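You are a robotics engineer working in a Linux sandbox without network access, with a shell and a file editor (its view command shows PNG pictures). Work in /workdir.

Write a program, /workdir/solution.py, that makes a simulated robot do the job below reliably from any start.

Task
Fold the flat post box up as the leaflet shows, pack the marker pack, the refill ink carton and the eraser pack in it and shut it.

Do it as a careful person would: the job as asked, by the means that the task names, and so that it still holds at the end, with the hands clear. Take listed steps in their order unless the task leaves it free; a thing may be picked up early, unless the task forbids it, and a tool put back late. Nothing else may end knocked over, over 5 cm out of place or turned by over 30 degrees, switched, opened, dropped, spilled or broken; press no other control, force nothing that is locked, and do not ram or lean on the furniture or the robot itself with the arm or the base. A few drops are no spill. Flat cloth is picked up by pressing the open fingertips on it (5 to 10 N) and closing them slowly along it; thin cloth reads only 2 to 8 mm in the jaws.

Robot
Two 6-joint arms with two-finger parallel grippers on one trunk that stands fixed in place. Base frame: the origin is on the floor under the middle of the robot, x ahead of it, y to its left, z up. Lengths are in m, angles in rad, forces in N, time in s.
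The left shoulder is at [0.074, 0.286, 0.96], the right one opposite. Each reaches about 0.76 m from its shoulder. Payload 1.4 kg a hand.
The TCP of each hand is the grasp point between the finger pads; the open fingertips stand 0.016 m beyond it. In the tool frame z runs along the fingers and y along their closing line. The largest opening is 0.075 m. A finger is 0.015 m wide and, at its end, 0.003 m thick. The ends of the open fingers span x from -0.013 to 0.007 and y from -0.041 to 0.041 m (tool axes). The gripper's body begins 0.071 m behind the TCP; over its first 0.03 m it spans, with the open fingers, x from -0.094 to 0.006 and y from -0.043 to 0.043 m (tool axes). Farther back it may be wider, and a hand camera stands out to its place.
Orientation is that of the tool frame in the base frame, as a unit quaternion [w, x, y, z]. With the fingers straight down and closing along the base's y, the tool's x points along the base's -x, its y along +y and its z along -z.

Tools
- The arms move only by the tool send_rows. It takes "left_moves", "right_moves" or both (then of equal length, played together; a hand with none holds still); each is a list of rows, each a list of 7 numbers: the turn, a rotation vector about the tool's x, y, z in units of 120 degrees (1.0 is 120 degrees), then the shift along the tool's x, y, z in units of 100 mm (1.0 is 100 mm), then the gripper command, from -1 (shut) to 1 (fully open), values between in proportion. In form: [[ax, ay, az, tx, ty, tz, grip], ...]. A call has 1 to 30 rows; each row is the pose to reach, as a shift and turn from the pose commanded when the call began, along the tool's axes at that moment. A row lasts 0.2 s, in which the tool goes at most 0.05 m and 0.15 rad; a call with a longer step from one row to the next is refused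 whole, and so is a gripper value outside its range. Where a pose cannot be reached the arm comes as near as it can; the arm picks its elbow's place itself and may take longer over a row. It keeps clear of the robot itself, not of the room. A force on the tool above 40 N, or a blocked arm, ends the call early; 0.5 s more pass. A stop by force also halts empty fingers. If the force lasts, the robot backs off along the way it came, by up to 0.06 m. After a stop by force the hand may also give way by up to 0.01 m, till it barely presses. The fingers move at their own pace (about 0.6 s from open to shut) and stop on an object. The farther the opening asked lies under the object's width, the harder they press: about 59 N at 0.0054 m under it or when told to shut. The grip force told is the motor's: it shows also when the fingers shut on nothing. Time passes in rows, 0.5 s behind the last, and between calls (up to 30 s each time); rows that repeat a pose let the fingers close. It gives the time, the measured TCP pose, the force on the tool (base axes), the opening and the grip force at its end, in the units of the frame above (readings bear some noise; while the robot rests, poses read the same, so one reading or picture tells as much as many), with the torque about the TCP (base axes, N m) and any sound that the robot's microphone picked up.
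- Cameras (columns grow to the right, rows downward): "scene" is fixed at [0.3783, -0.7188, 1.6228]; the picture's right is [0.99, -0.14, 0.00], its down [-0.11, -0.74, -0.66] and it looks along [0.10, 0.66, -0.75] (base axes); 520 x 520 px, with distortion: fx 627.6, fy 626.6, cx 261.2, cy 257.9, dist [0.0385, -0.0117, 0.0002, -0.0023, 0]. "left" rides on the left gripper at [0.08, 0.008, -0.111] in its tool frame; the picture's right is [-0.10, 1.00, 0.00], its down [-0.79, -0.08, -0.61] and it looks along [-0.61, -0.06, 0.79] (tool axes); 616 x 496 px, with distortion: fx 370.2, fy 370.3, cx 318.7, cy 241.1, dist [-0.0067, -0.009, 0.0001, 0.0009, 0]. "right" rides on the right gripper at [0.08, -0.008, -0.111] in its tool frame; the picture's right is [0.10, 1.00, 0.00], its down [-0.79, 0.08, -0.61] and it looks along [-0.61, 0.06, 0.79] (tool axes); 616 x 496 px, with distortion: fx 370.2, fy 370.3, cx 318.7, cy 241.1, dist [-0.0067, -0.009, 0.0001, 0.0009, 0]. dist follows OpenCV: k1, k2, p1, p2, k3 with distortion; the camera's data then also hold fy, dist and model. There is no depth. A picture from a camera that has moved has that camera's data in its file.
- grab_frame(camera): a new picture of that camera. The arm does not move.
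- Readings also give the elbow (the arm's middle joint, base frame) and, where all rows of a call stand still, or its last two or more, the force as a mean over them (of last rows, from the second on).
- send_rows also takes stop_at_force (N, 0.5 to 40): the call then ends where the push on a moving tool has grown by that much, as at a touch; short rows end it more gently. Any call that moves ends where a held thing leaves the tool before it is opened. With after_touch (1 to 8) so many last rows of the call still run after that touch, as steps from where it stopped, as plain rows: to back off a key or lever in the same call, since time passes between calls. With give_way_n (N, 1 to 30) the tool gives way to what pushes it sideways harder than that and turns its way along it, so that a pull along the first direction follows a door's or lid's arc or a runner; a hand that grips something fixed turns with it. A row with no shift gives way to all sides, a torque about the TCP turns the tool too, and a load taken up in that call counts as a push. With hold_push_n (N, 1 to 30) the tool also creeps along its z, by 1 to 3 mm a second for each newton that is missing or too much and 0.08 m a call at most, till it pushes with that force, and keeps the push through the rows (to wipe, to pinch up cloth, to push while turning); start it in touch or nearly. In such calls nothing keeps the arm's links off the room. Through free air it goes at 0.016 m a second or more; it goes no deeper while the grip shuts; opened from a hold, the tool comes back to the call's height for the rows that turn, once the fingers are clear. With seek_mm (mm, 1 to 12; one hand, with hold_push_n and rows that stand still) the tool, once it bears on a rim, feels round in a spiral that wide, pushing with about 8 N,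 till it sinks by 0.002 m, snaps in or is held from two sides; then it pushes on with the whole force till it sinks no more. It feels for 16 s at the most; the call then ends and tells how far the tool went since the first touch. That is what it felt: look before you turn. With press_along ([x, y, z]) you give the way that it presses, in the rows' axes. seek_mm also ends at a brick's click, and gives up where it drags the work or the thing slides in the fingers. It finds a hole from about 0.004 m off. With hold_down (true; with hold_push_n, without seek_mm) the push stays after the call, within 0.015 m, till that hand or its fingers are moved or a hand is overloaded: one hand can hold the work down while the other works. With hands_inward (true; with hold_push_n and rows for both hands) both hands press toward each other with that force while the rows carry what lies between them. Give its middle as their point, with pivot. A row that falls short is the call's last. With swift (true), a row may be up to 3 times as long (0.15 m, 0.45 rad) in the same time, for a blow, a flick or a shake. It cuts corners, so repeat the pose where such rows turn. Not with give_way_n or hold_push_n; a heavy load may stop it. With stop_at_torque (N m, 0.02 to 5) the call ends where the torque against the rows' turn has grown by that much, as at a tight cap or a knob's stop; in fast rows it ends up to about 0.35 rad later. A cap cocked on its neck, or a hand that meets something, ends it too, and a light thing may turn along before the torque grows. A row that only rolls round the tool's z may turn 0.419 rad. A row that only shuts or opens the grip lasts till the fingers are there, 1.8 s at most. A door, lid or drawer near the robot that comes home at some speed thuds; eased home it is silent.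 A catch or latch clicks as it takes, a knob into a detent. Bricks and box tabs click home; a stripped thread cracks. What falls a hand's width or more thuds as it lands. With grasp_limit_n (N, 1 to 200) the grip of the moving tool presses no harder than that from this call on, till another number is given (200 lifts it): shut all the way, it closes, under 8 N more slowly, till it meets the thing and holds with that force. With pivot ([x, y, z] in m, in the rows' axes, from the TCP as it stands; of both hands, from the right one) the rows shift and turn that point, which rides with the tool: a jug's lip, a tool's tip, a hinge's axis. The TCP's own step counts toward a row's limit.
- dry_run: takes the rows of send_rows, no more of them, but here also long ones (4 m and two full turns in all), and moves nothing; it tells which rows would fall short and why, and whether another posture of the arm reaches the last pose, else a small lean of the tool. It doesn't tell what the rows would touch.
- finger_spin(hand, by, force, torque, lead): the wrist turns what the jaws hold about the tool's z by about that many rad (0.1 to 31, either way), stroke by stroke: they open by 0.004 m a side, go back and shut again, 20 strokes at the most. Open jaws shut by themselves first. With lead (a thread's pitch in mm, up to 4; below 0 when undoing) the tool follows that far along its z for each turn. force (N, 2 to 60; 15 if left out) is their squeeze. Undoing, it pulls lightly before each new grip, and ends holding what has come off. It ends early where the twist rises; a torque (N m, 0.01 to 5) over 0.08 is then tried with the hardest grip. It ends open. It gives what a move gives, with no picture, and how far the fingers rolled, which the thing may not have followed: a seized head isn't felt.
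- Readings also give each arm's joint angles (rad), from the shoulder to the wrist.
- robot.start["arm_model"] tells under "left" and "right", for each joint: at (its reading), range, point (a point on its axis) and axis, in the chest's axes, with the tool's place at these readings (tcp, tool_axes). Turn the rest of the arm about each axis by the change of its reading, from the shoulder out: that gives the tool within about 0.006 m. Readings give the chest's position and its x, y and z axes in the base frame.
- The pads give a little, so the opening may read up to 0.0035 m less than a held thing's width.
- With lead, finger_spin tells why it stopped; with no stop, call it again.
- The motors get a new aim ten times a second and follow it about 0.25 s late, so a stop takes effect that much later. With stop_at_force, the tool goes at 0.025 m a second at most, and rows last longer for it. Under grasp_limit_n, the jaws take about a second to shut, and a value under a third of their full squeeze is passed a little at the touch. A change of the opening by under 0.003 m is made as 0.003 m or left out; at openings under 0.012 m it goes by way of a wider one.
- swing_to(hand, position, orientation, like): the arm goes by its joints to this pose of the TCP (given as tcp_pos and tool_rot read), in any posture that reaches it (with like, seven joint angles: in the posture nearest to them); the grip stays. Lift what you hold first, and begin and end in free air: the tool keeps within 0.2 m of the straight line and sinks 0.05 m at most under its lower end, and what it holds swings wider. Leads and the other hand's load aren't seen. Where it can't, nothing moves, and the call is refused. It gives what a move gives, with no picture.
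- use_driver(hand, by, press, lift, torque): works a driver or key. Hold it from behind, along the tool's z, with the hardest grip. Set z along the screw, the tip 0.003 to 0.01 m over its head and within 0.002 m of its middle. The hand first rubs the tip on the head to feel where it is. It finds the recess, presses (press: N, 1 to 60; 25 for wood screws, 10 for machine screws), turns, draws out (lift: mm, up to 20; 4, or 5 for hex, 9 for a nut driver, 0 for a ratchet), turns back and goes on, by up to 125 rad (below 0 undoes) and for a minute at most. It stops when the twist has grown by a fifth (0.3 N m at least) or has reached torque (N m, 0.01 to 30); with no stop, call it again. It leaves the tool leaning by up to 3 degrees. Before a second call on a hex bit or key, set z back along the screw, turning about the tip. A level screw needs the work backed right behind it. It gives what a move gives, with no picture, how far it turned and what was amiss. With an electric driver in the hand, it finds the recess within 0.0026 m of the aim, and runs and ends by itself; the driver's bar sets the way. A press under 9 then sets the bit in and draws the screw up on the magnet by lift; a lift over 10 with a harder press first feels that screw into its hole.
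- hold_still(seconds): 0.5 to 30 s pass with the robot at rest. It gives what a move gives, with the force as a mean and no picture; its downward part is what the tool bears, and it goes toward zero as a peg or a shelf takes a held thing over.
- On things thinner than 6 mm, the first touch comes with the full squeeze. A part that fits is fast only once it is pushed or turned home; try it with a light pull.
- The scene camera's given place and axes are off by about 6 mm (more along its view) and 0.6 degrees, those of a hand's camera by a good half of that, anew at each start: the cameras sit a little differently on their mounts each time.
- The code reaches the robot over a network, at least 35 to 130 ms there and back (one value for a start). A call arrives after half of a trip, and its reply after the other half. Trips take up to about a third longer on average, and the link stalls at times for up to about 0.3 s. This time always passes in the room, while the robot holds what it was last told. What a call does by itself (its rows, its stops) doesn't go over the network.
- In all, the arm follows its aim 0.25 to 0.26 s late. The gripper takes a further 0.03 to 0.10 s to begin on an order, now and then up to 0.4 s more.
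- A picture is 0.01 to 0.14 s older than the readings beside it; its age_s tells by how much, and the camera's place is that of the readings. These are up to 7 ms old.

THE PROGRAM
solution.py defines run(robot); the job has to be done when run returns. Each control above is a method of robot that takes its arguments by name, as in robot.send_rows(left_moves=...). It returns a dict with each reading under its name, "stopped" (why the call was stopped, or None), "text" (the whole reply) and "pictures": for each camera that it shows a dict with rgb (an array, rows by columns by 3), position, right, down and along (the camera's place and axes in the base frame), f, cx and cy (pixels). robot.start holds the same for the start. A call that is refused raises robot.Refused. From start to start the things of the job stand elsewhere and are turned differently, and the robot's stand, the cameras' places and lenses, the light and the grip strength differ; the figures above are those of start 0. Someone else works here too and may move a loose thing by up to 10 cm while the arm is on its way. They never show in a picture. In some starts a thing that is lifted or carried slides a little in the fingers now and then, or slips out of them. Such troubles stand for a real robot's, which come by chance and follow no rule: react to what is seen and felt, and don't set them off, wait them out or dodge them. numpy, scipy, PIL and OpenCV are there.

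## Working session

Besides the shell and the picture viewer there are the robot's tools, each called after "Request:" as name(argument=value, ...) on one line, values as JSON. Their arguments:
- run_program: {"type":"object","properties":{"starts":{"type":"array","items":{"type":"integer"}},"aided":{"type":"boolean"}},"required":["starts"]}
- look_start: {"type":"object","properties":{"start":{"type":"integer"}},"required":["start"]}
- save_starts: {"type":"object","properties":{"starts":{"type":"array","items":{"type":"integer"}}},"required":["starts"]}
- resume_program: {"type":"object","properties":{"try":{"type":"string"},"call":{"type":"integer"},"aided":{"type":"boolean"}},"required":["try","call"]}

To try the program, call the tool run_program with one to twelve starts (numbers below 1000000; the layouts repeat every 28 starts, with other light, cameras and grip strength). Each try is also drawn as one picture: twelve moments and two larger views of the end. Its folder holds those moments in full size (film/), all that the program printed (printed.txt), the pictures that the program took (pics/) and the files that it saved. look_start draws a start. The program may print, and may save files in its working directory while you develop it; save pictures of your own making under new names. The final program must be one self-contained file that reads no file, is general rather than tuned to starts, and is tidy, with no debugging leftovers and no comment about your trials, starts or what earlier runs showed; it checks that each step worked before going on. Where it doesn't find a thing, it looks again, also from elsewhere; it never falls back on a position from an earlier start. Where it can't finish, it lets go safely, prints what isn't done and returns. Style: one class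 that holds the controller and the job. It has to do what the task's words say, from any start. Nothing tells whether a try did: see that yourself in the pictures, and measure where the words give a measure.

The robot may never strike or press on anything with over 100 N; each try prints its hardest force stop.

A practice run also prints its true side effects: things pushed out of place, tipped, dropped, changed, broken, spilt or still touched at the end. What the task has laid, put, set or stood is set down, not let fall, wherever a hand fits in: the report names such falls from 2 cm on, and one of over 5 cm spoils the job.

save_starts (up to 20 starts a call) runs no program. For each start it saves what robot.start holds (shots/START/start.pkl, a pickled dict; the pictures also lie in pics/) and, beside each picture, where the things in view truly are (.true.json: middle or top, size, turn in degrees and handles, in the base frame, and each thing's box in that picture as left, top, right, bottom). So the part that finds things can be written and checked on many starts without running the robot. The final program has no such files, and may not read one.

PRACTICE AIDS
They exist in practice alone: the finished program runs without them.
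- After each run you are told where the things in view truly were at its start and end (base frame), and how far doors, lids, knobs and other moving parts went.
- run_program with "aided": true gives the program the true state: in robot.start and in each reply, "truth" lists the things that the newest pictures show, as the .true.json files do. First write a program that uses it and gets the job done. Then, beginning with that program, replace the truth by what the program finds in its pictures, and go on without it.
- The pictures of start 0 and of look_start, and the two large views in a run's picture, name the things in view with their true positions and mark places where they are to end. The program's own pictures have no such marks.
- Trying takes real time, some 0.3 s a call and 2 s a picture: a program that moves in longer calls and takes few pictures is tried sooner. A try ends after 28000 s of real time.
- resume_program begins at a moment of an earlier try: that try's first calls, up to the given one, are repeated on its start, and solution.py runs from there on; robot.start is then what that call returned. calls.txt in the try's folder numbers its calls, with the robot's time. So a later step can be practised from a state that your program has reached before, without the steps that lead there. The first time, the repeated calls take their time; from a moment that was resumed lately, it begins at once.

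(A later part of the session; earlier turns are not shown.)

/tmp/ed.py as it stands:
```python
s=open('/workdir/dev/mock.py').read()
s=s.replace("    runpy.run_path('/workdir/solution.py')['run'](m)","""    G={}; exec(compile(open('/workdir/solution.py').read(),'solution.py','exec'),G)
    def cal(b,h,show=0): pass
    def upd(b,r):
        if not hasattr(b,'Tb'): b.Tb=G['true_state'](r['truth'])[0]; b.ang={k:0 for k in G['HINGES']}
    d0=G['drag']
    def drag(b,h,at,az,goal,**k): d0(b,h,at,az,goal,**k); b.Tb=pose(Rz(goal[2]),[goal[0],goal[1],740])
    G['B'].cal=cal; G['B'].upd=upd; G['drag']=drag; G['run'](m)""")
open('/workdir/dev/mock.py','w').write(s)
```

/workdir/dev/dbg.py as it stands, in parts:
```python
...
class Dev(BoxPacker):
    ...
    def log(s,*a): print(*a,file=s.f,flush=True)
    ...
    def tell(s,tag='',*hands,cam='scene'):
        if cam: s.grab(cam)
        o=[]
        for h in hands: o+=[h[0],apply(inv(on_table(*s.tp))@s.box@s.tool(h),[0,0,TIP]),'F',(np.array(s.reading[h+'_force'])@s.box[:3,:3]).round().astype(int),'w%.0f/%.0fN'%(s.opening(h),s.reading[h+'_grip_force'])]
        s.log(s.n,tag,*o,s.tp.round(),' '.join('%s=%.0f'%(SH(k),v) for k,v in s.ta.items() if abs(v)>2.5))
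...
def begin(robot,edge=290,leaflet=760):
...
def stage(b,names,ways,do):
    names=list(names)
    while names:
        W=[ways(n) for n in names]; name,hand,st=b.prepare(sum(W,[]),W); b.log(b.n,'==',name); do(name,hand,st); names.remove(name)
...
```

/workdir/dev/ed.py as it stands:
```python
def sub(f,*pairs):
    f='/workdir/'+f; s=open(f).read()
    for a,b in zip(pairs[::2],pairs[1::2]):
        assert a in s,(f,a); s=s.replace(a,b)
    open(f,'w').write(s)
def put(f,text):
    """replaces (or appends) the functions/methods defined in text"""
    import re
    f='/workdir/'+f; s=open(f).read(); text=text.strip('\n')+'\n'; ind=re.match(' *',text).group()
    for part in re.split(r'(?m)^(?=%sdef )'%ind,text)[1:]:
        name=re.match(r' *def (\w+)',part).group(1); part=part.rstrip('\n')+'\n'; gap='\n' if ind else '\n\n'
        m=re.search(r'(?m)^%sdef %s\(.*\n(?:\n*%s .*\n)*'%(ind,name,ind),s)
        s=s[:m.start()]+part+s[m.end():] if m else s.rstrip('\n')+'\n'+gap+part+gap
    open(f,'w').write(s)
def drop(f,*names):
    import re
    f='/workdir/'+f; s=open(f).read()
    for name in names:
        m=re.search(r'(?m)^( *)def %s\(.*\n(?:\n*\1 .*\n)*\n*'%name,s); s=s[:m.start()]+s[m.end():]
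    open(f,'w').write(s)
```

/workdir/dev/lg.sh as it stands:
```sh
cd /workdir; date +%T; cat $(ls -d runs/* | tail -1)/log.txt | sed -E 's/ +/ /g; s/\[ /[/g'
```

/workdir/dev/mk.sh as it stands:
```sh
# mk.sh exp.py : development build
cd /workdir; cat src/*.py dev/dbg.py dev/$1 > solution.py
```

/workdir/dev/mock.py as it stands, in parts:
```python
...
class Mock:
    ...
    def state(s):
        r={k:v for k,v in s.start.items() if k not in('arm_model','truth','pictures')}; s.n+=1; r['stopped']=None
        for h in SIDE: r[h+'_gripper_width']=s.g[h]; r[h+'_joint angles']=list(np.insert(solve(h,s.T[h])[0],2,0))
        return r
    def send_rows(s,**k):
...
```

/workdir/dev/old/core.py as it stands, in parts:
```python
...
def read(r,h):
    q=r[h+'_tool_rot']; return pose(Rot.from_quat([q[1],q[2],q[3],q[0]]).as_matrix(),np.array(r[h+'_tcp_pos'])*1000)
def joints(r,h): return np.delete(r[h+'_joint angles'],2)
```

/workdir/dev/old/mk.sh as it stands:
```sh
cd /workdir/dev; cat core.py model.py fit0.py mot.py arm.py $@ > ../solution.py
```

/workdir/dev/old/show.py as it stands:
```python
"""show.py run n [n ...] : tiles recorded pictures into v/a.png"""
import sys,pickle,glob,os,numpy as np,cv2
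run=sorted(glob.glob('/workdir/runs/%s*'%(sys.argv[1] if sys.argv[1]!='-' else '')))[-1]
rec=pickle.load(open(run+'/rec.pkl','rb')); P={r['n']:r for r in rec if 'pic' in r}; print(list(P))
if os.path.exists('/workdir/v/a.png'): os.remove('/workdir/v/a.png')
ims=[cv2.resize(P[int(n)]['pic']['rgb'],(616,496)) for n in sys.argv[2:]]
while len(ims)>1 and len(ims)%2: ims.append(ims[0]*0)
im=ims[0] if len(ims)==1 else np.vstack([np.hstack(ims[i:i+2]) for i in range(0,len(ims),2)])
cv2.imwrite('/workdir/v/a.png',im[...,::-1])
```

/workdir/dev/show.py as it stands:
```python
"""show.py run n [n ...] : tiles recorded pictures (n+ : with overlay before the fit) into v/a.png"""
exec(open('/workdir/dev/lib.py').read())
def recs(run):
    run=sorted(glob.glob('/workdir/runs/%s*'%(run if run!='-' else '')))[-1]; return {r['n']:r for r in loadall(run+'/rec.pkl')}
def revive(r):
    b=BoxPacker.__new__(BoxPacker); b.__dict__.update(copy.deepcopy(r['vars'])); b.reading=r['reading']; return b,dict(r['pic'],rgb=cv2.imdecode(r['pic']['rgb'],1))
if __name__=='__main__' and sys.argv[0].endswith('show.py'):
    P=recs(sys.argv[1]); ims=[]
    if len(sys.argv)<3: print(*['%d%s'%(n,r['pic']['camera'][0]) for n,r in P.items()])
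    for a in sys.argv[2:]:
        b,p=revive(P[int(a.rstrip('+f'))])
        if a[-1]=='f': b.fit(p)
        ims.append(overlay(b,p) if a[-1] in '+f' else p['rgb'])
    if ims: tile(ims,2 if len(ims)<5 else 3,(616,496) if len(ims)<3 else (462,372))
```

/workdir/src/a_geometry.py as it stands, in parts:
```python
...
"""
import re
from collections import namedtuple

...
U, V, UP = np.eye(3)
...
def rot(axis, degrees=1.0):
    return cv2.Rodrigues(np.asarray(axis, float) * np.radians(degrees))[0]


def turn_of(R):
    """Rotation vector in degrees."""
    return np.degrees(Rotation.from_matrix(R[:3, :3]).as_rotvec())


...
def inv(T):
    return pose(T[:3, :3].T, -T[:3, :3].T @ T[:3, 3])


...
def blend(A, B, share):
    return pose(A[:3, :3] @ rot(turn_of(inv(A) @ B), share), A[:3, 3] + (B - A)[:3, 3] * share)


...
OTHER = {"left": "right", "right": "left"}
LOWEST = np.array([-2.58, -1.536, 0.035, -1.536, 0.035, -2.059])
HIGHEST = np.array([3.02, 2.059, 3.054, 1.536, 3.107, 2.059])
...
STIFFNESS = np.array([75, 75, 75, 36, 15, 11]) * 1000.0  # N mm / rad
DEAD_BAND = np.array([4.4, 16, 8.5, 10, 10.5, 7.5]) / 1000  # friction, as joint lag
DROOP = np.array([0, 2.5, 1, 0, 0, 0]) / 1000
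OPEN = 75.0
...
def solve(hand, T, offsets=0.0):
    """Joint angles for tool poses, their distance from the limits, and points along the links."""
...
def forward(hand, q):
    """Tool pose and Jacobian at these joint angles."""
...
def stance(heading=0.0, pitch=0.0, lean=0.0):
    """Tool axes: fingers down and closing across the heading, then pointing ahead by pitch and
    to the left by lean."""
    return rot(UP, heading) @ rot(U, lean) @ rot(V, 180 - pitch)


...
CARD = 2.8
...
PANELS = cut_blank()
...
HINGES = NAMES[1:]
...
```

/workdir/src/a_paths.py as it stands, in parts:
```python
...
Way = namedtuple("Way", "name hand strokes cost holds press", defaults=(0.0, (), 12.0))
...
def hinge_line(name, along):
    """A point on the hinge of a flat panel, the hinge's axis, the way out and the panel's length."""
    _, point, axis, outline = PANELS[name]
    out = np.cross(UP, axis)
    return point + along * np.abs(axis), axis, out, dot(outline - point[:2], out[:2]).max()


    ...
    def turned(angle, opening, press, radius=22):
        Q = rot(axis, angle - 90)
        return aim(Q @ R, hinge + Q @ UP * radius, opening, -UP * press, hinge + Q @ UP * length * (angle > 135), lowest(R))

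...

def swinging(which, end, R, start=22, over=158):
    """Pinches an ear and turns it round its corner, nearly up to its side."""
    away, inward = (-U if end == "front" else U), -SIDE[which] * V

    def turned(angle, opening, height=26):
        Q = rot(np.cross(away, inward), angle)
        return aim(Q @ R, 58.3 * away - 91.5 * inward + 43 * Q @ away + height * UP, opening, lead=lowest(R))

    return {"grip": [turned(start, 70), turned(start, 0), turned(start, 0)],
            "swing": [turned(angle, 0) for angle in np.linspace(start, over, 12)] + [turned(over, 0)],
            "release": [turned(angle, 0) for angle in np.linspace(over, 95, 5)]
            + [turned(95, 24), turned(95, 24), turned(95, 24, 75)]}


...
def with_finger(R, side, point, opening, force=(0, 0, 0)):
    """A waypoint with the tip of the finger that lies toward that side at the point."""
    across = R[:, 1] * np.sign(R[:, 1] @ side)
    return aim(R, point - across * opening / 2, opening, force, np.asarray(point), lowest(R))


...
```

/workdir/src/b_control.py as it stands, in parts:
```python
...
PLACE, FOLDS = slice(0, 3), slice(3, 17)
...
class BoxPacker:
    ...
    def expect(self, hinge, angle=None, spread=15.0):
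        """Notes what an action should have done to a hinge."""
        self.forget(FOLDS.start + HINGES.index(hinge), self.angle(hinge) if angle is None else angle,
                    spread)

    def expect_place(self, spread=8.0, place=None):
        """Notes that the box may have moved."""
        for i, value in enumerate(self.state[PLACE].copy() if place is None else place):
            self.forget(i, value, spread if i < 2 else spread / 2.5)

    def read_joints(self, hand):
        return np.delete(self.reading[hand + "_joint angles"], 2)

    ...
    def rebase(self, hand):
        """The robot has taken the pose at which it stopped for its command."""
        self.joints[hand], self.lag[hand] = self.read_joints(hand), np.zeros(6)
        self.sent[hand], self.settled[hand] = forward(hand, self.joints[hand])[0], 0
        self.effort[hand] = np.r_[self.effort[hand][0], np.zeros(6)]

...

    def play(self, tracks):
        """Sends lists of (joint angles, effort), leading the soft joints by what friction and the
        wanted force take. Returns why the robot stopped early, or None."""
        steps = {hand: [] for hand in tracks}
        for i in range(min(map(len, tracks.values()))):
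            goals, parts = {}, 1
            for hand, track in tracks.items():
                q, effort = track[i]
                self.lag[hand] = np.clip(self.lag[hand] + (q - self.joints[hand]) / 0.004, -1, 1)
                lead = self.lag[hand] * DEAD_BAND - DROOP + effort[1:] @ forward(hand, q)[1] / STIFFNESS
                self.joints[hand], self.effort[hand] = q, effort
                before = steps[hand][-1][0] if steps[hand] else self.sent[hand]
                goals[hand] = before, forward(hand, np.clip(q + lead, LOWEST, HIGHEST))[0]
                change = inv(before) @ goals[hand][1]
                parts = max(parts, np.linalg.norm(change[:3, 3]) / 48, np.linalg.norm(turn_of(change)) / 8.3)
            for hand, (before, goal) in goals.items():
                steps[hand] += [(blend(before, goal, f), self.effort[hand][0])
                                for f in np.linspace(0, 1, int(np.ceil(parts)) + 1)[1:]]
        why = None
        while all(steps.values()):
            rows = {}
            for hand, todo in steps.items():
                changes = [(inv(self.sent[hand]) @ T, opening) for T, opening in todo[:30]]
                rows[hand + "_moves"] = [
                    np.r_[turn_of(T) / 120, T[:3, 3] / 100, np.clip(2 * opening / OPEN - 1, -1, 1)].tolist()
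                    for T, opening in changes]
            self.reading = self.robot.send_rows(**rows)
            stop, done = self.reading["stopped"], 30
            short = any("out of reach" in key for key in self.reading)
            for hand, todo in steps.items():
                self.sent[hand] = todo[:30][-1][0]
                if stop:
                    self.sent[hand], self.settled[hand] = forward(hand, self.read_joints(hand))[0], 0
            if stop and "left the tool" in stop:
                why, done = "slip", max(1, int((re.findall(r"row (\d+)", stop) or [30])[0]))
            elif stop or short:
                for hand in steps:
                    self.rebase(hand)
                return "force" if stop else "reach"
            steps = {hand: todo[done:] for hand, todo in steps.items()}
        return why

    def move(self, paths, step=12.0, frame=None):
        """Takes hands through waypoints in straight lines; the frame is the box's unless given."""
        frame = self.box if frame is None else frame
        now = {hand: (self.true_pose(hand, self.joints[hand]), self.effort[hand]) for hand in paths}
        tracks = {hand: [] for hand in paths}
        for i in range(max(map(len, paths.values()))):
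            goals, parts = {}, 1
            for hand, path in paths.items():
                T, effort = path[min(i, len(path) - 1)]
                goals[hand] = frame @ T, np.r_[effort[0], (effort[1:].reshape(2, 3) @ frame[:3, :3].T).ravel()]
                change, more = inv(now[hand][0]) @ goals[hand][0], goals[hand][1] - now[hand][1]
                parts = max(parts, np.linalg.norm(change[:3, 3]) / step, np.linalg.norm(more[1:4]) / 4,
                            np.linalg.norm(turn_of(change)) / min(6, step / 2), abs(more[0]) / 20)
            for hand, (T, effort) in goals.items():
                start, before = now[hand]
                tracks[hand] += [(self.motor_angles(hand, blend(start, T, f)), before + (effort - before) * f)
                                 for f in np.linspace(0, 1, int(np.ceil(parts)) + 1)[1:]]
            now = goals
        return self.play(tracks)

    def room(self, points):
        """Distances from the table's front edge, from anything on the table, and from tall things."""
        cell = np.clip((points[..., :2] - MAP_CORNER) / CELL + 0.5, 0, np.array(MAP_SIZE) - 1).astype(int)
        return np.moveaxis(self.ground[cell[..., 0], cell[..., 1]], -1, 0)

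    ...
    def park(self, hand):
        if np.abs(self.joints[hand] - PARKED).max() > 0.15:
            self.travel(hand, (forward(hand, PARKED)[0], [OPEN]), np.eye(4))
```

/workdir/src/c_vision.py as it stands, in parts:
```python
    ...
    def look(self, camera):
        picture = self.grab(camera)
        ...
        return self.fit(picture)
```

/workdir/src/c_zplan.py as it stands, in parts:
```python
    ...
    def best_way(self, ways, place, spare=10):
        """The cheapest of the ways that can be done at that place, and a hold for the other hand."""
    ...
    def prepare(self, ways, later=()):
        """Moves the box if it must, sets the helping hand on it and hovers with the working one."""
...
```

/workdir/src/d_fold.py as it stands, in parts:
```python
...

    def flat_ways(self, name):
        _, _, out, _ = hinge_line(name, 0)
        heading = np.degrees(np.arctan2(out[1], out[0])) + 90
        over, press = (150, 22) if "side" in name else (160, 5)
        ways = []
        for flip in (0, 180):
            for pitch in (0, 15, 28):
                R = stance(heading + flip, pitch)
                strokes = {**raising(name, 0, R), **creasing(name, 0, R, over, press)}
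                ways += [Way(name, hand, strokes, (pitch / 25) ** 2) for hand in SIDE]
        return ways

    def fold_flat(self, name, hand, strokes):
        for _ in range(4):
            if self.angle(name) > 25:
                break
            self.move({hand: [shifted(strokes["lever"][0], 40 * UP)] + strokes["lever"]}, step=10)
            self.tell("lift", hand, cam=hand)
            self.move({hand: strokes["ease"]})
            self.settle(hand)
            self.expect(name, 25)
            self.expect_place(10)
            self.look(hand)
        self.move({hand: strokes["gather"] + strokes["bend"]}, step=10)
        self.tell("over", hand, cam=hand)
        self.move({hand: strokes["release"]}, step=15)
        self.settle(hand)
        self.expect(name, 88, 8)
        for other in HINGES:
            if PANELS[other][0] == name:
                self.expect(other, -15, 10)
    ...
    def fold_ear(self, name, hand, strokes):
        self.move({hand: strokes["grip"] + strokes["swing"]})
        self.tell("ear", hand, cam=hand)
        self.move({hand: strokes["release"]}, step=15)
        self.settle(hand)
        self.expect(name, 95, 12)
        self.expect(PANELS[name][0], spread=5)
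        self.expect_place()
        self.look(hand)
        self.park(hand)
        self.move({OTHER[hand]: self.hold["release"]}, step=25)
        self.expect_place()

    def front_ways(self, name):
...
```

```bash
sh /workdir/dev/lg.sh | cut -c1-170
```

```text
12:04:12
resumed 022_start0 136
carry to [450. 75. 6.3] left
way right [0.1 -1. -0.2 0.4 0.3 -0.9] hold ((5, 50), array([-0.6, 0.7, -0.4, -0.1, -0.6, -0.8]))
151 lever r [-112.8 4.7 73.3] F [-6 -6 -3] w31/1N [452. 77. 6.] inner=9 top=10 front=37 lfe=78 rfe=82 ls=64 rs=75 lbe=82 rbe=81
153 raise r [-50.9 4.5 99.5] F [-9 -7 0] w24/1N [452. 77. 6.] inner=7 top=8 front=84 lfe=87 rfe=88 ls=64 rs=74 lbe=82 rbe=81
155 over r [-33.4 1.5 98.3] F [-12 -9 1] w21/1N [452. 77. 6.] inner=7 top=8 front=95 lfe=102 rfe=108 ls=64 rs=74 lbe=82 rbe=81
157 over r [-20.8 1.9 92.5] F [-8 -6 2] w21/0N [452. 77. 6.] inner=12 top=14 front=99 lfe=112 rfe=128 ls=64 rs=72 lbe=82 rbe=81
159 over r [-9.3 3.5 79.6] F [-9 -8 4] w21/0N [452. 77. 6.] inner=14 top=33 front=101 lfe=123 rfe=136 ls=64 rs=71 lbe=82 rbe=81
161 over r [-5.5 4.4 70. ] F [-8 -8 7] w21/0N [452. 77. 6.] inner=14 top=47 front=101 lfe=133 rfe=135 ls=68 rs=70 lbe=82 rbe=81
163 over r [-7. 5.9 68. ] F [1 0 13] w21/0N [452. 77. 6.] inner=14 top=49 front=101 lfe=135 rfe=135 ls=69 rs=70 lbe=82 rbe=81
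165 release r [-99.7 11. 129.6] F [-1 -1 -3] w21/0N [452. 77. 6.] top=23 front=55 lfe=78 rfe=82 ls=69 rs=69 lbe=82 rbe=81
```

```bash
cd /workdir && git add -A && git -c user.name=dev -c user.email=d@d commit -qm "ears, front lever" && python3 - <<'E'
exec(open('dev/ed.py').read())
drop('src/a_paths.py','raising','creasing')
put('src/a_paths.py','''
def creasing(name, along, R, now, over, push=15.0):
    """A fingertip levers a flat panel up by its edge, or gets behind a raised one, and bends it so
    far over that it springs back to upright."""
    hinge, axis, out, length = hinge_line(name, along)
    ramp = rot(axis, -22) @ R

    def behind(angle, short=9, push=0.0, lift=0.0, opening=26, height=0):
        Q = rot(axis, angle)
        point = hinge + Q @ (out * (length - short) - UP * CARD / 2) + UP * height
        return with_finger(ramp, out, point, opening, Q @ UP * lift - out * push)

    lever = [behind(0, -4, height=3), behind(0, -4, 0, -4), behind(0, 0, push, -2), behind(8, 0, push, 2),
             behind(22, 3, push * 0.6, 4), behind(42, 8, 2, 4)]
    if now > 20:
        lever = [behind(max(now - 22, 8), -14), behind(max(now - 22, 8))]
    return {"lever": lever,
            "bend": [behind(angle, lift=3.5, opening=26 if angle < 120 else 14)
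                     for angle in (45, 65, 90, 112, 132, 148, over) if angle > now],
            "release": [behind(angle, lift=lift, opening=14) for angle, lift in ((135, 2), (110, 1), (80, 0))]
            + [behind(80, opening=26, height=45)]}
''')
sub('src/a_paths.py','start=22, over=158','start=26, over=168','height=26):','height=31, aside=0):','43 * Q @ away + height * UP','Q @ (46 * away - aside * inward) + height * UP','turned(start, 70)','turned(start, 70, aside=12)')
put('src/b_control.py','''
    def play(self, tracks):
        """Sends lists of (joint angles, effort), leading the soft joints by what friction and the
        wanted force take. Returns whether the robot got through them without a stop."""
        steps = {hand: [] for hand in tracks}
        for i in range(min(map(len, tracks.values()))):
            goals, parts = {}, 1
            for hand, track in tracks.items():
                q, effort = track[i]
                self.lag[hand] = np.clip(self.lag[hand] + (q - self.joints[hand]) / 0.004, -1, 1)
                lead = self.lag[hand] * DEAD_BAND - DROOP + effort[1:] @ forward(hand, q)[1] / STIFFNESS
                self.joints[hand], self.effort[hand] = q, effort
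                before = steps[hand][-1][0] if steps[hand] else self.sent[hand]
                goals[hand] = before, forward(hand, np.clip(q + lead, LOWEST, HIGHEST))[0]
                change = inv(before) @ goals[hand][1]
                parts = max(parts, np.linalg.norm(change[:3, 3]) / 48, np.linalg.norm(turn_of(change)) / 8.3)
            for hand, (before, goal) in goals.items():
                steps[hand] += [(blend(before, goal, f), self.effort[hand][0])
                                for f in np.linspace(0, 1, int(np.ceil(parts)) + 1)[1:]]
        while all(steps.values()):
            rows = {}
            for hand, todo in steps.items():
                changes = [(inv(self.sent[hand]) @ T, opening) for T, opening in todo[:30]]
                rows[hand + "_moves"] = [
                    np.r_[turn_of(T) / 120, T[:3, 3] / 100, np.clip(2 * opening / OPEN - 1, -1, 1)].tolist()
                    for T, opening in changes]
                self.sent[hand], steps[hand] = todo[:30][-1][0], todo[30:]
            self.reading = self.robot.send_rows(**rows)
            if self.reading["stopped"] or any("out of reach" in key for key in self.reading):
                for hand in steps:
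                    self.rebase(hand)
                return False
        return True

    def settle(self, hand):
        """Learns from where a free arm has come to rest what its command and its friction are."""
        q, lead = self.read_joints(hand), self.lag[hand] * DEAD_BAND - DROOP
        self.settled[hand] = 1 if np.abs(q - self.joints[hand]).max() > 0.05 else self.settled[hand] + 1
        self.sent[hand] = blend(self.sent[hand], forward(hand, q + lead)[0], 1 / min(self.settled[hand], 4))
        self.lag[hand] = np.clip((solve(hand, self.sent[hand])[0] + DROOP - q) / DEAD_BAND, -1, 1)
        self.joints[hand] = q
''')
sub('src/b_control.py','''    def room(self''','''    def insist(self, hand, times=2):
        """Leads an arm that is held back by as much more as it lacks."""
        goal = self.joints[hand]
        for _ in range(times):
            lack = goal - self.read_joints(hand)
            if not self.play({hand: [(self.joints[hand] + lack * share, self.effort[hand]) for share in (0.5, 0.9)]}):
                return False
        return True

    def room(self''')
sub('src/a_geometry.py','import re\n','')
put('src/d_fold.py','''
    def flat_ways(self, name):
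        hinge, axis, out, _ = hinge_line(name, 0)
        heading = np.degrees(np.arctan2(axis[1], axis[0]))
        over, alongs, across, inside = {"side": (160, (-35, 0, 35), 40, (70, 105)), "wing": (158, (0, 15), 35, (70, 105)),
                                        "flap": (166, (-50, 0, 50), 65, (45, 65))}[name.split()[-1]]
        holds = [(hinge + axis * a - out * i)[:2] for a in (-across, 0, across) for i in inside]
        return [Way(name, hand, creasing(name, along, stance(heading + flip, pitch), self.angle(name), over),
                    pitch / 100 + abs(along) / 200, holds, 22)
                for hand in SIDE for flip in (0, 180) for pitch in (0, 25) for along in alongs]

    def fold_flat(self, name, hand, strokes):
        self.move({hand: strokes["lever"]}, step=10)
        self.tell("lever", hand, cam=hand)
        self.move({hand: strokes["bend"]}, step=10)
        self.tell("bend", hand, cam=hand)
        self.insist(hand, 3)
        self.tell("over", hand, cam=hand)
        self.move({hand: strokes["release"]}, step=15)
        self.settle(hand)
        self.expect(name, 92, 8)
        for other in HINGES:
            if PANELS[other][0] == name:
                self.expect(other, -10, 8)
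        self.expect_place(8)
        self.look(hand)
        self.park(hand)
        self.move({OTHER[hand]: self.hold["release"]}, step=25)
        self.expect_place()
''')
sub('src/d_fold.py','''        self.tell("ear", hand''','''        self.insist(hand, 1)
        self.tell("ear", hand''')
E
cat > dev/x.py <<'E'
def run(robot):
    b=begin(robot)
    stage(b,['left side','right side'],b.flat_ways,b.fold_flat)
    stage(b,[h for h in HINGES if 'ear' in h],b.ear_ways,b.fold_ear)
    _,h,S=b.prepare(b.front_ways('front'))
    for k in S: steps(b,h,k,S[k],each=k=='over')
E
sed -i 's/self.log("way", .*/self.log("way", way.hand, next(iter(way.strokes.values()))[0][0][:3, 2], hold and hold[0], hold and hold[1][:, 2])/' src/c_zplan.py
sh dev/mk.sh x.py && time python3 dev/mock.py 0 | cut -c1-100
```

```text
bash: git: command not found
Traceback (most recent call last):
  File "/workdir/dev/mock.py", line 39, in <module>
    run(m); print(open('log.txt').read()[-1500:],'mock ok',m.n,'calls',m.rows/5,'s')
    ~~~^^^
  File "solution.py", line 1116, in run
  File "solution.py", line 1111, in stage
  File "solution.py", line 955, in prepare
RuntimeError: found no place where the arms reach the box

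real	0m6.236s
user	0m5.763s
sys	0m0.563s
```

```bash
cd /workdir && rm -f .gitignore && mkdir -p bak && cp -r src bak/src1 && python3 - <<'E'
exec(open('dev/ed.py').read())
drop('src/a_paths.py','raising','creasing')
put('src/a_paths.py','''
def creasing(name, along, R, now, over, push=15.0):
    """A fingertip levers a flat panel up by its edge, or gets behind a raised one, and bends it so
    far over that it springs back to upright."""
    hinge, axis, out, length = hinge_line(name, along)
    ramp = rot(axis, -22) @ R

    def behind(angle, short=9, push=0.0, lift=0.0, opening=26, height=0):
        Q = rot(axis, angle)
        point = hinge + Q @ (out * (length - short) - UP * CARD / 2) + UP * height
        return with_finger(ramp, out, point, opening, Q @ UP * lift - out * push)

    lever = [behind(0, -4, height=3), behind(0, -4, 0, -4), behind(0, 0, push, -2), behind(8, 0, push, 2),
             behind(22, 3, push * 0.6, 4), behind(42, 8, 2, 4)]
    if now > 20:
        lever = [behind(max(now - 22, 8), -14), behind(max(now - 22, 8))]
    return {"lever": lever,
            "bend": [behind(angle, lift=3.5, opening=26 if angle < 120 else 14)
                     for angle in (45, 65, 90, 112, 132, 148, over) if angle > now],
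            "release": [behind(angle, lift=lift, opening=14) for angle, lift in ((135, 2), (110, 1), (80, 0))]
            + [behind(80, opening=26, height=45)]}
''')
sub('src/a_paths.py','start=22, over=158','start=26, over=168','height=26):','height=31, aside=0):','43 * Q @ away + height * UP','Q @ (46 * away - aside * inward) + height * UP','turned(start, 70)','turned(start, 70, aside=12)')
put('src/b_control.py','''
    def settle(self, hand):
        """Learns from where a free arm has come to rest what its command and its friction are."""
        q, lead = self.read_joints(hand), self.lag[hand] * DEAD_BAND - DROOP
        self.settled[hand] = 1 if np.abs(q - self.joints[hand]).max() > 0.05 else self.settled[hand] + 1
        self.sent[hand] = blend(self.sent[hand], forward(hand, q + lead)[0], 1 / min(self.settled[hand], 4))
        self.lag[hand] = np.clip((solve(hand, self.sent[hand])[0] + DROOP - q) / DEAD_BAND, -1, 1)
        self.joints[hand] = q
''')
s=open('src/b_control.py').read(); a=s.index('        why = None'); b=s.index('    def move(')
open('src/b_control.py','w').write(s[:a]+'''        while all(steps.values()):
            rows = {}
            for hand, todo in steps.items():
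                changes = [(inv(self.sent[hand]) @ T, opening) for T, opening in todo[:30]]
                rows[hand + "_moves"] = [
                    np.r_[turn_of(T) / 120, T[:3, 3] / 100, np.clip(2 * opening / OPEN - 1, -1, 1)].tolist()
                    for T, opening in changes]
                self.sent[hand], steps[hand] = todo[:30][-1][0], todo[30:]
            self.reading = self.robot.send_rows(**rows)
            if self.reading["stopped"] or any("out of reach" in key for key in self.reading):
                for hand in steps:
                    self.rebase(hand)
                return False
        return True

'''+s[b:])
sub('src/b_control.py','Returns why the robot stopped early, or None.','Returns whether the robot got through them without a stop.','''    def room(self''','''    def insist(self, hand, times=2):
        """Leads an arm that is held back by as much more as it lacks."""
        goal = self.joints[hand]
        for _ in range(times):
            lack = goal - self.read_joints(hand)
            if not self.play({hand: [(self.joints[hand] + lack * share, self.effort[hand]) for share in (0.5, 0.9)]}):
                return False
        return True

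    def room(self''')
sub('src/a_geometry.py','import re\n','')
put('src/d_fold.py','''
    def flat_ways(self, name):
        hinge, axis, out, _ = hinge_line(name, 0)
        heading = np.degrees(np.arctan2(axis[1], axis[0]))
        over, alongs, across, inside = {"side": (160, (-35, 0, 35), 40, (70, 105)), "wing": (158, (0, 15), 35, (70, 105)),
                                        "flap": (166, (-50, 0, 50), 65, (45, 65))}[name.split()[-1]]
        holds = [(hinge + axis * a - out * i)[:2] for a in (-across, 0, across) for i in inside]
        return [Way(name, hand, creasing(name, along, stance(heading + flip, pitch), self.angle(name), over),
                    pitch / 100 + abs(along) / 200, holds, 22)
                for hand in SIDE for flip in (0, 180) for pitch in (0, 25) for along in alongs]

    def fold_flat(self, name, hand, strokes):
        self.move({hand: strokes["lever"]}, step=10)
        self.tell("lever", hand, cam=hand)
        self.move({hand: strokes["bend"]}, step=10)
        self.tell("bend", hand, cam=hand)
        self.insist(hand, 3)
        self.tell("over", hand, cam=hand)
        self.move({hand: strokes["release"]}, step=15)
        self.settle(hand)
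        self.expect(name, 92, 8)
        for other in HINGES:
            if PANELS[other][0] == name:
                self.expect(other, -10, 8)
        self.expect_place(8)
        self.look(hand)
        self.park(hand)
        self.move({OTHER[hand]: self.hold["release"]}, step=25)
        self.expect_place()
''')
sub('src/d_fold.py','''        self.tell("ear", hand''','''        self.insist(hand, 1)
        self.tell("ear", hand''')
E
sh dev/mk.sh x.py && time python3 dev/mock.py 0 | cut -c1-100
```

```text
way left [ 0.  -0.4 -0.9] [-40.  -13.5] [ 0.2  0.4 -0.9]
6 == left side
carry to [400.  100.    9.7] left
way right [ 0.   0.4 -0.9] [-40.   13.5] [ 0.2 -0.4 -0.9]
24 == right side
way right [-0.  0. -1.] (205, 60) [ 0.2 -0.4 -0.9]
38 == right front ear
way left [-0.2 -0.1 -1. ] (150, -60) [ 0.4  0.4 -0.8]
52 == left front ear
carry to [425.  125.   93.7] left
way left [ 0. -0. -1.] (-145, 0) [ 0.4 -0.  -0.9]
71 == left back ear
way left [-0. -0. -1.] (-145, 0) [ 0.4 -0.  -0.9]
82 == right back ear
way right [ 0.4 -0.3 -0.9] (5, 50) [-0.4 -0.2 -0.9]
 mock ok 102 calls 245.2 s
real	0m10.602s
user	0m10.156s
sys	0m0.613s
```

Request:
run_program(starts=[0], aided=true)

```text
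start 0: the program crashed; ended at 39 s after 22 calls; force stops 0; side effects: none; picture: runs/024_start0/film.png
truly, at the start (base frame, m): flat post box middle [0.441, 0.028, 0.741], turned -80.0 degrees; marker pack middle [0.481, -0.239, 0.758], turned 106.0 degrees; flat post box inside top [0.442, 0.029, 0.743], turned -80.0 degrees; refill ink carton middle [0.568, -0.238, 0.76], turned 99.0 degrees; eraser pack middle [0.639, -0.19, 0.757], turned 111.0 degrees; flat post box inner wall middle [0.303, 0.005, 0.741], turned to -0.0 degrees (shut 90.0, open 0.0); flat post box wall top middle [0.329, 0.009, 0.741], turned to -0.0 degrees (shut 90.0, open 0.0); flat post box front wall middle [0.356, 0.014, 0.741], turned to -0.0 degrees (shut 90.0, open 0.0); flat post box left front ear middle [0.335, 0.128, 0.741], turned to -0.0 degrees (shut 90.0, open 0.0); flat post box right front ear middle [0.374, -0.1, 0.741], turned to -0.0 degrees (shut 90.0, open 0.0); flat post box left side middle [0.421, 0.142, 0.741], turned to 0.0 degrees (shut 90.0, open 0.0); flat post box right side middle [0.46, -0.086, 0.741], turned to 0.0 degrees (shut 90.0, open 0.0); flat post box back wall middle [0.525, 0.043, 0.741], turned to -0.0 degrees (shut 90.0, open 0.0); flat post box left back ear middle [0.505, 0.156, 0.741], turned to 0.0 degrees (shut 90.0, open 0.0); flat post box right back ear middle [0.544, -0.071, 0.741], turned to 0.0 degrees (shut 90.0, open 0.0); flat post box lid middle [0.605, 0.056, 0.741], turned to -0.0 degrees (shut 90.0, open 0.0)
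truly, at the end (base frame, m): flat post box middle [0.441, 0.028, 0.742], turned -80.0 degrees; marker pack middle [0.481, -0.239, 0.758], turned 106.0 degrees; flat post box inside top [0.443, 0.029, 0.743], turned -80.0 degrees; refill ink carton middle [0.568, -0.238, 0.76], turned 99.0 degrees; eraser pack middle [0.639, -0.19, 0.757], turned 111.0 degrees; flat post box front wall middle [0.356, 0.014, 0.742], turned to 0.0 degrees (shut 90.0, open 0.0); flat post box wall top middle [0.329, 0.009, 0.742], turned to -0.0 degrees (shut 90.0, open 0.0); flat post box right side middle [0.461, -0.086, 0.742], turned to 0.0 degrees (shut 90.0, open 0.0); flat post box right front ear middle [0.374, -0.1, 0.742], turned to 0.0 degrees (shut 90.0, open 0.0); flat post box inner wall middle [0.303, 0.005, 0.742], turned to -0.0 degrees (shut 90.0, open 0.0); flat post box back wall middle [0.525, 0.043, 0.742], turned to -0.0 degrees (shut 90.0, open 0.0); flat post box left side middle [0.421, 0.142, 0.742], turned to 0.0 degrees (shut 90.0, open 0.0); flat post box left front ear middle [0.335, 0.127, 0.742], turned to 0.0 degrees (shut 90.0, open 0.0); flat post box right back ear middle [0.544, -0.071, 0.742], turned to 0.0 degrees (shut 90.0, open 0.0); flat post box left back ear middle [0.505, 0.157, 0.742], turned to 0.0 degrees (shut 90.0, open 0.0); flat post box lid middle [0.605, 0.056, 0.741], turned to -0.0 degrees (shut 90.0, open 0.0)
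truly, parts that move: flat post box inner wall turns from 90 (shut) to 0 (open) degrees: -0 at the start, -0 to -0 on the way, -0 at the end; flat post box wall top turns from 90 (shut) to 0 (open) degrees: -0 at the start, -0 to -0 on the way, -0 at the end; flat post box front wall turns from 90 (shut) to 0 (open) degrees: -0 at the start, -0 to -0 on the way, 0 at the end; flat post box left front ear turns from 90 (shut) to 0 (open) degrees: -0 at the start, -0 to -0 on the way, 0 at the end; flat post box right front ear turns from 90 (shut) to 0 (open) degrees: -0 at the start, -0 to -0 on the way, 0 at the end; flat post box left side turns from 90 (shut) to 0 (open) degrees: 0 at the start, 0 to 0 on the way, 0 at the end; flat post box right side turns from 90 (shut) to 0 (open) degrees: 0 at the start, 0 to 0 on the way, 0 at the end; flat post box back wall turns from 90 (shut) to 0 (open) degrees: -0 at the start, -0 to -0 on the way, -0 at the end
Traceback (most recent call last):
  File "solution.py", line 1093, in run
    stage(b,['left side','right side'],b.flat_ways,b.fold_flat)
    ~~~~~^^^^^^^^^^^^^^^^^^^^^^^^^^^^^^^^^^^^^^^^^^^^^^^^^^^^^^
  File "solution.py", line 1088, in stage
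    W=[ways(n) for n in names]; name,hand,st=b.prepare(sum(W,[]),W); b.log(b.n,'==',name); do(name,hand,st); names.remove(name)
                                             ~~~~~~~~~^^^^^^^^^^^^^
  File "solution.py", line 936, in prepare
    raise RuntimeError("found no place where the arms reach the box")
RuntimeError: found no place where the arms reach the box
```

```bash
sh /workdir/dev/lg.sh | cut -c1-140
```

```text
12:08:48
2 look l 0.86 [4.5 -0.1 0.2] 
way left [0. -0.4 -0.9] [-40. -13.5] [0.2 0.4 -0.9]
9 look l 0.84 [3.3 -2.5 0. ] 
10 == left side
12 lever l [2.9 85.7 48.8] F [4 -1 -4] w26/0N [441. 29. 10.] 
14 bend l [-0.1 45.8 11.6] F [-3 3 2] w14/0N [441. 29. 10.] 
18 over l [1.1 46.1 18.5] F [-4 2 -1] w14/0N [441. 29. 10.] 
20 look l 0.72 [3.4 -3.2 -0.1] ls=93?(0) lfe=-10?(0) lbe=-10?(0)
```

```bash
cd /workdir && cat > dev/y.py <<'E'
def run(robot):
    b=begin(robot)
    w,_=b.best_way(b.flat_ways('left side'),b.state[PLACE]); h=w.hand; b.log(h,w.strokes['lever'][0][0][:3].T.ravel())
    steps(b,h,'lever',w.strokes['lever'][:5],cam=h,each=True)
E
sh dev/mk.sh y.py && python3 dev/mock.py 024 10 | cut -c1-100
```

```text
resumed 024_start0 10
left [ -1.   -0.   -0.    0.    0.9  -0.4   0.   -0.4  -0.9   0.  137.7  22.7]
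 mock ok 15 calls 2.6 s
```

Request:
resume_program(try="024_start0", call=10, aided=true)

```text
start 0: the program ran to its end; ended at 26 s after 10 calls; force stops 0; side effects: post box is still touched; picture: runs/025_start0/film.png
truly, at the start (base frame, m): flat post box middle [0.441, 0.028, 0.741], turned -80.0 degrees; marker pack middle [0.481, -0.239, 0.758], turned 106.0 degrees; flat post box inside top [0.442, 0.029, 0.743], turned -80.0 degrees; refill ink carton middle [0.568, -0.238, 0.76], turned 99.0 degrees; eraser pack middle [0.639, -0.19, 0.757], turned 111.0 degrees; flat post box inner wall middle [0.303, 0.005, 0.741], turned to -0.0 degrees (shut 90.0, open 0.0); flat post box wall top middle [0.329, 0.009, 0.741], turned to -0.0 degrees (shut 90.0, open 0.0); flat post box front wall middle [0.356, 0.014, 0.741], turned to -0.0 degrees (shut 90.0, open 0.0); flat post box left front ear middle [0.335, 0.128, 0.741], turned to -0.0 degrees (shut 90.0, open 0.0); flat post box right front ear middle [0.374, -0.1, 0.741], turned to -0.0 degrees (shut 90.0, open 0.0); flat post box left side middle [0.421, 0.142, 0.741], turned to 0.0 degrees (shut 90.0, open 0.0); flat post box right side middle [0.46, -0.086, 0.741], turned to 0.0 degrees (shut 90.0, open 0.0); flat post box back wall middle [0.525, 0.043, 0.741], turned to -0.0 degrees (shut 90.0, open 0.0); flat post box left back ear middle [0.505, 0.156, 0.741], turned to 0.0 degrees (shut 90.0, open 0.0); flat post box right back ear middle [0.544, -0.071, 0.741], turned to 0.0 degrees (shut 90.0, open 0.0); flat post box lid middle [0.605, 0.056, 0.741], turned to -0.0 degrees (shut 90.0, open 0.0)
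truly, at the end (base frame, m): flat post box middle [0.441, 0.029, 0.741], turned -80.0 degrees; marker pack middle [0.481, -0.239, 0.758], turned 106.0 degrees; flat post box inside top [0.442, 0.029, 0.743], turned -80.0 degrees; refill ink carton middle [0.568, -0.238, 0.76], turned 99.0 degrees; eraser pack middle [0.639, -0.19, 0.757], turned 111.0 degrees; flat post box front wall middle [0.356, 0.014, 0.742], turned to 0.0 degrees (shut 90.0, open 0.0); flat post box left side middle [0.421, 0.143, 0.742], turned to 0.0 degrees (shut 90.0, open 0.0); flat post box wall top middle [0.329, 0.01, 0.742], turned to -0.0 degrees (shut 90.0, open 0.0); flat post box inner wall middle [0.303, 0.005, 0.742], turned to -0.0 degrees (shut 90.0, open 0.0); flat post box left front ear middle [0.335, 0.128, 0.742], turned to 0.0 degrees (shut 90.0, open 0.0); flat post box right side middle [0.46, -0.086, 0.741], turned to 0.0 degrees (shut 90.0, open 0.0); flat post box right front ear middle [0.374, -0.1, 0.742], turned to 0.0 degrees (shut 90.0, open 0.0); flat post box left back ear middle [0.505, 0.157, 0.742], turned to 0.0 degrees (shut 90.0, open 0.0); flat post box back wall middle [0.525, 0.043, 0.741], turned to 0.0 degrees (shut 90.0, open 0.0); flat post box right back ear middle [0.544, -0.071, 0.742], turned to 0.0 degrees (shut 90.0, open 0.0); flat post box left lid wing middle [0.59, 0.16, 0.742], turned to 0.0 degrees (shut 90.0, open 0.0)
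truly, parts that move: flat post box inner wall turns from 90 (shut) to 0 (open) degrees: -0 at the start, -0 to -0 on the way, -0 at the end; flat post box wall top turns from 90 (shut) to 0 (open) degrees: -0 at the start, -0 to -0 on the way, -0 at the end; flat post box front wall turns from 90 (shut) to 0 (open) degrees: -0 at the start, -0 to -0 on the way, 0 at the end; flat post box left front ear turns from 90 (shut) to 0 (open) degrees: -0 at the start, -0 to -0 on the way, 0 at the end; flat post box right front ear turns from 90 (shut) to 0 (open) degrees: -0 at the start, -0 to -0 on the way, 0 at the end; flat post box left side turns from 90 (shut) to 0 (open) degrees: 0 at the start, 0 to 9.9 on the way, 0 at the end; flat post box right side turns from 90 (shut) to 0 (open) degrees: 0 at the start, 0 to 0 on the way, 0 at the end; flat post box back wall turns from 90 (shut) to 0 (open) degrees: -0 at the start, -0 to -0 on the way, 0 at the end
```

```bash
cd /workdir; sh dev/lg.sh | cut -c1-140; python3 dev/show.py - 12 14 16 18
```

```text
12:09:56
resumed 024_start0 10
left [-1. -0. -0. 0. 0.9 -0.4 0. -0.4 -0.9 0. 137.7 22.7]
12 lever l [2.1 128.4 7.9] F [0 0 2] w26/0N [441. 28. 10.] 
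14 lever l [1.7 129.2 7.2] F [0 1 10] w26/0N [441. 29. 10.] 
16 lever l [0.7 120.6 8.9] F [-4 15 4] w27/4N [441. 29. 10.] 
18 lever l [1.4 119.3 17.7] F [2 12 -6] w27/6N [441. 29. 10.] ls=10
20 lever l [-0.8 80.5 49.8] F [-3 2 -1] w26/0N [441. 29. 10.] 
```

View /workdir/v/a.png

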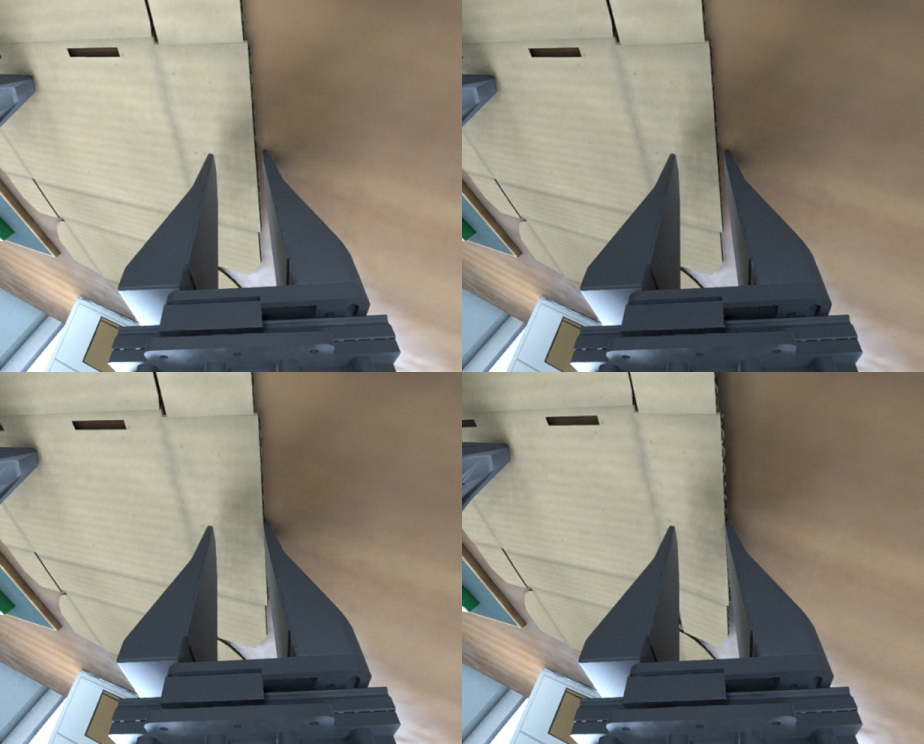

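```bash
cd /workdir && python3 - <<'E'
exec(open('dev/ed.py').read())
put('src/a_paths.py','''
def creasing(name, along, R, now, over, push=21.0):
    """A fingertip prises a flat panel up by its edge, gets under it, and bends it so far over that
    it springs back to upright."""
    hinge, axis, out, length = hinge_line(name, along)
    ramp = rot(axis, -22) @ R

    def behind(angle, short=9, push=0.0, lift=0.0, opening=26, height=0):
        Q = rot(axis, angle)
        point = hinge + Q @ (out * (length - short) - UP * CARD / 2) + UP * height
        return with_finger(ramp, out, point, opening, Q @ (UP * lift - out * push))

    under = max(now - 20, now / 3)
    return {"prise": [behind(0, -4, height=3), behind(0, -4, 0, -4), behind(0, 2, push, -2), behind(10, 2, push, 2.5),
                      behind(22, 2, push, 5), behind(42, 2, push, 4)],
            "ease": [behind(30, 2, 8, 2), behind(18, -12)],
            "bend": [behind(under, -12), behind(under, 0), behind(under + 8, 7, 2)]
            + [behind(angle, lift=3.5, opening=26 if angle < 120 else 14)
               for angle in (40, 65, 90, 112, 132, 148, over) if angle > under + 15],
            "release": [behind(angle, lift=lift, opening=14) for angle, lift in ((135, 2), (110, 1), (80, 0))]
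            + [behind(80, opening=26, height=45)]}
''')
E
cat > dev/y.py <<'E'
def run(robot):
    b=begin(robot); h='left'
    S=creasing('left side',0,stance(0),18,160)
    steps(b,h,'prise',S['prise']); steps(b,h,'ease',S['ease']); steps(b,h,'bend',S['bend'][:4]); steps(b,h,'bend',S['bend'][4:])
    for i in range(2): b.insist(h,1) if i==0 else b.insist(h,1); b.tell('insist',h)
    steps(b,h,'rel',S['release'])
E
sh dev/mk.sh y.py && python3 dev/mock.py 024 10 | cut -c1-100
```

```text
resumed 024_start0 10
 mock ok 17 calls 10.8 s
```

Request:
resume_program(try="024_start0", call=10, aided=true)

```text
start 0: the program ran to its end; ended at 36 s after 14 calls; force stops 0; side effects: post box is still touched; picture: runs/026_start0/film.png
truly, at the start (base frame, m): flat post box middle [0.441, 0.028, 0.741], turned -80.0 degrees; marker pack middle [0.481, -0.239, 0.758], turned 106.0 degrees; flat post box inside top [0.442, 0.029, 0.743], turned -80.0 degrees; refill ink carton middle [0.568, -0.238, 0.76], turned 99.0 degrees; eraser pack middle [0.639, -0.19, 0.757], turned 111.0 degrees; flat post box inner wall middle [0.303, 0.005, 0.741], turned to -0.0 degrees (shut 90.0, open 0.0); flat post box wall top middle [0.329, 0.009, 0.741], turned to -0.0 degrees (shut 90.0, open 0.0); flat post box front wall middle [0.356, 0.014, 0.741], turned to -0.0 degrees (shut 90.0, open 0.0); flat post box left front ear middle [0.335, 0.128, 0.741], turned to -0.0 degrees (shut 90.0, open 0.0); flat post box right front ear middle [0.374, -0.1, 0.741], turned to -0.0 degrees (shut 90.0, open 0.0); flat post box left side middle [0.421, 0.142, 0.741], turned to 0.0 degrees (shut 90.0, open 0.0); flat post box right side middle [0.46, -0.086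, 0.741], turned to 0.0 degrees (shut 90.0, open 0.0); flat post box back wall middle [0.525, 0.043, 0.741], turned to -0.0 degrees (shut 90.0, open 0.0); flat post box left back ear middle [0.505, 0.156, 0.741], turned to 0.0 degrees (shut 90.0, open 0.0); flat post box right back ear middle [0.544, -0.071, 0.741], turned to 0.0 degrees (shut 90.0, open 0.0); flat post box lid middle [0.605, 0.056, 0.741], turned to -0.0 degrees (shut 90.0, open 0.0)
truly, at the end (base frame, m): flat post box middle [0.441, 0.029, 0.741], turned -80.0 degrees; marker pack middle [0.481, -0.239, 0.758], turned 106.0 degrees; flat post box inside top [0.442, 0.029, 0.743], turned -80.0 degrees; refill ink carton middle [0.568, -0.238, 0.76], turned 99.0 degrees; eraser pack middle [0.639, -0.19, 0.757], turned 111.0 degrees; flat post box front wall middle [0.356, 0.014, 0.741], turned to 0.0 degrees (shut 90.0, open 0.0); flat post box wall top middle [0.329, 0.01, 0.742], turned to -0.0 degrees (shut 90.0, open 0.0); flat post box left side middle [0.421, 0.143, 0.741], turned to 0.0 degrees (shut 90.0, open 0.0); flat post box inner wall middle [0.303, 0.005, 0.742], turned to -0.0 degrees (shut 90.0, open 0.0); flat post box right side middle [0.46, -0.085, 0.741], turned to 0.0 degrees (shut 90.0, open 0.0); flat post box right front ear middle [0.374, -0.1, 0.742], turned to 0.0 degrees (shut 90.0, open 0.0); flat post box back wall middle [0.525, 0.043, 0.741], turned to 0.0 degrees (shut 90.0, open 0.0); flat post box left front ear middle [0.335, 0.128, 0.742], turned to 0.0 degrees (shut 90.0, open 0.0); flat post box left back ear middle [0.505, 0.157, 0.742], turned to 0.0 degrees (shut 90.0, open 0.0); flat post box right back ear middle [0.544, -0.071, 0.741], turned to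 0.0 degrees (shut 90.0, open 0.0); flat post box left lid wing middle [0.59, 0.16, 0.742], turned to -0.0 degrees (shut 90.0, open 0.0)
truly, parts that move: flat post box inner wall turns from 90 (shut) to 0 (open) degrees: -0 at the start, -0 to -0 on the way, -0 at the end; flat post box wall top turns from 90 (shut) to 0 (open) degrees: -0 at the start, -0 to -0 on the way, -0 at the end; flat post box front wall turns from 90 (shut) to 0 (open) degrees: -0 at the start, -0 to -0 on the way, 0 at the end; flat post box left front ear turns from 90 (shut) to 0 (open) degrees: -0 at the start, -0 to -0 on the way, 0 at the end; flat post box right front ear turns from 90 (shut) to 0 (open) degrees: -0 at the start, -0 to -0 on the way, 0 at the end; flat post box left side turns from 90 (shut) to 0 (open) degrees: 0 at the start, 0 to 0 on the way, 0 at the end; flat post box right side turns from 90 (shut) to 0 (open) degrees: 0 at the start, 0 to 0 on the way, 0 at the end; flat post box back wall turns from 90 (shut) to 0 (open) degrees: -0 at the start, -0 to -0 on the way, 0 at the end
```

```bash
cd /workdir; sh dev/lg.sh | cut -c1-140
```

```text
12:11:29
resumed 024_start0 10
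12 prise l [-7. 106.1 21.4] F [-3 6 -1] w26/0N [441. 28. 10.] 
14 ease l [-0.8 132.1 18.8] F [6 -1 -2] w26/0N [441. 29. 10.] 
16 bend l [5.7 96.7 41.5] F [-2 1 -3] w26/0N [441. 29. 10.] 
18 bend l [-1.1 45.6 10.7] F [-7 4 2] w14/0N [441. 29. 10.] 
20 insist l [-1.3 47. 15.2] F [1 -1 -3] w14/0N [441. 29. 10.] 
22 insist l [4.7 45.8 25.1] F [0 0 -3] w14/0N [441. 29. 10.] 
24 rel l [0.8 85.2 89.3] F [-5 2 -2] w26/0N [441. 29. 10.] 
```

```bash
cd /workdir && python3 - <<'E'
exec(open('dev/ed.py').read())
sub('src/a_paths.py','behind(0, -4, 0, -4), behind(0, 2, push, -2),','behind(0, -4, 0, -8), behind(0, 2, push, -8),')
E
cat > dev/y.py <<'E'
def run(robot):
    b=begin(robot); h='left'
    S=creasing('left side',0,stance(0),18,160)
    steps(b,h,'prise',S['prise']); steps(b,h,'ease',S['ease'])
    if b.ta['left side']<8: return
    S=creasing('left side',0,stance(0),b.ta['left side'],160)
    steps(b,h,'bend',S['bend'][:4]); steps(b,h,'bend',S['bend'][4:])
    b.insist(h,3); b.tell('insist',h)
    steps(b,h,'rel',S['release'])
E
sh dev/mk.sh y.py && python3 dev/mock.py 024 10 | cut -c1-100
```

```text
resumed 024_start0 10
 mock ok 12 calls 5.2 s
```

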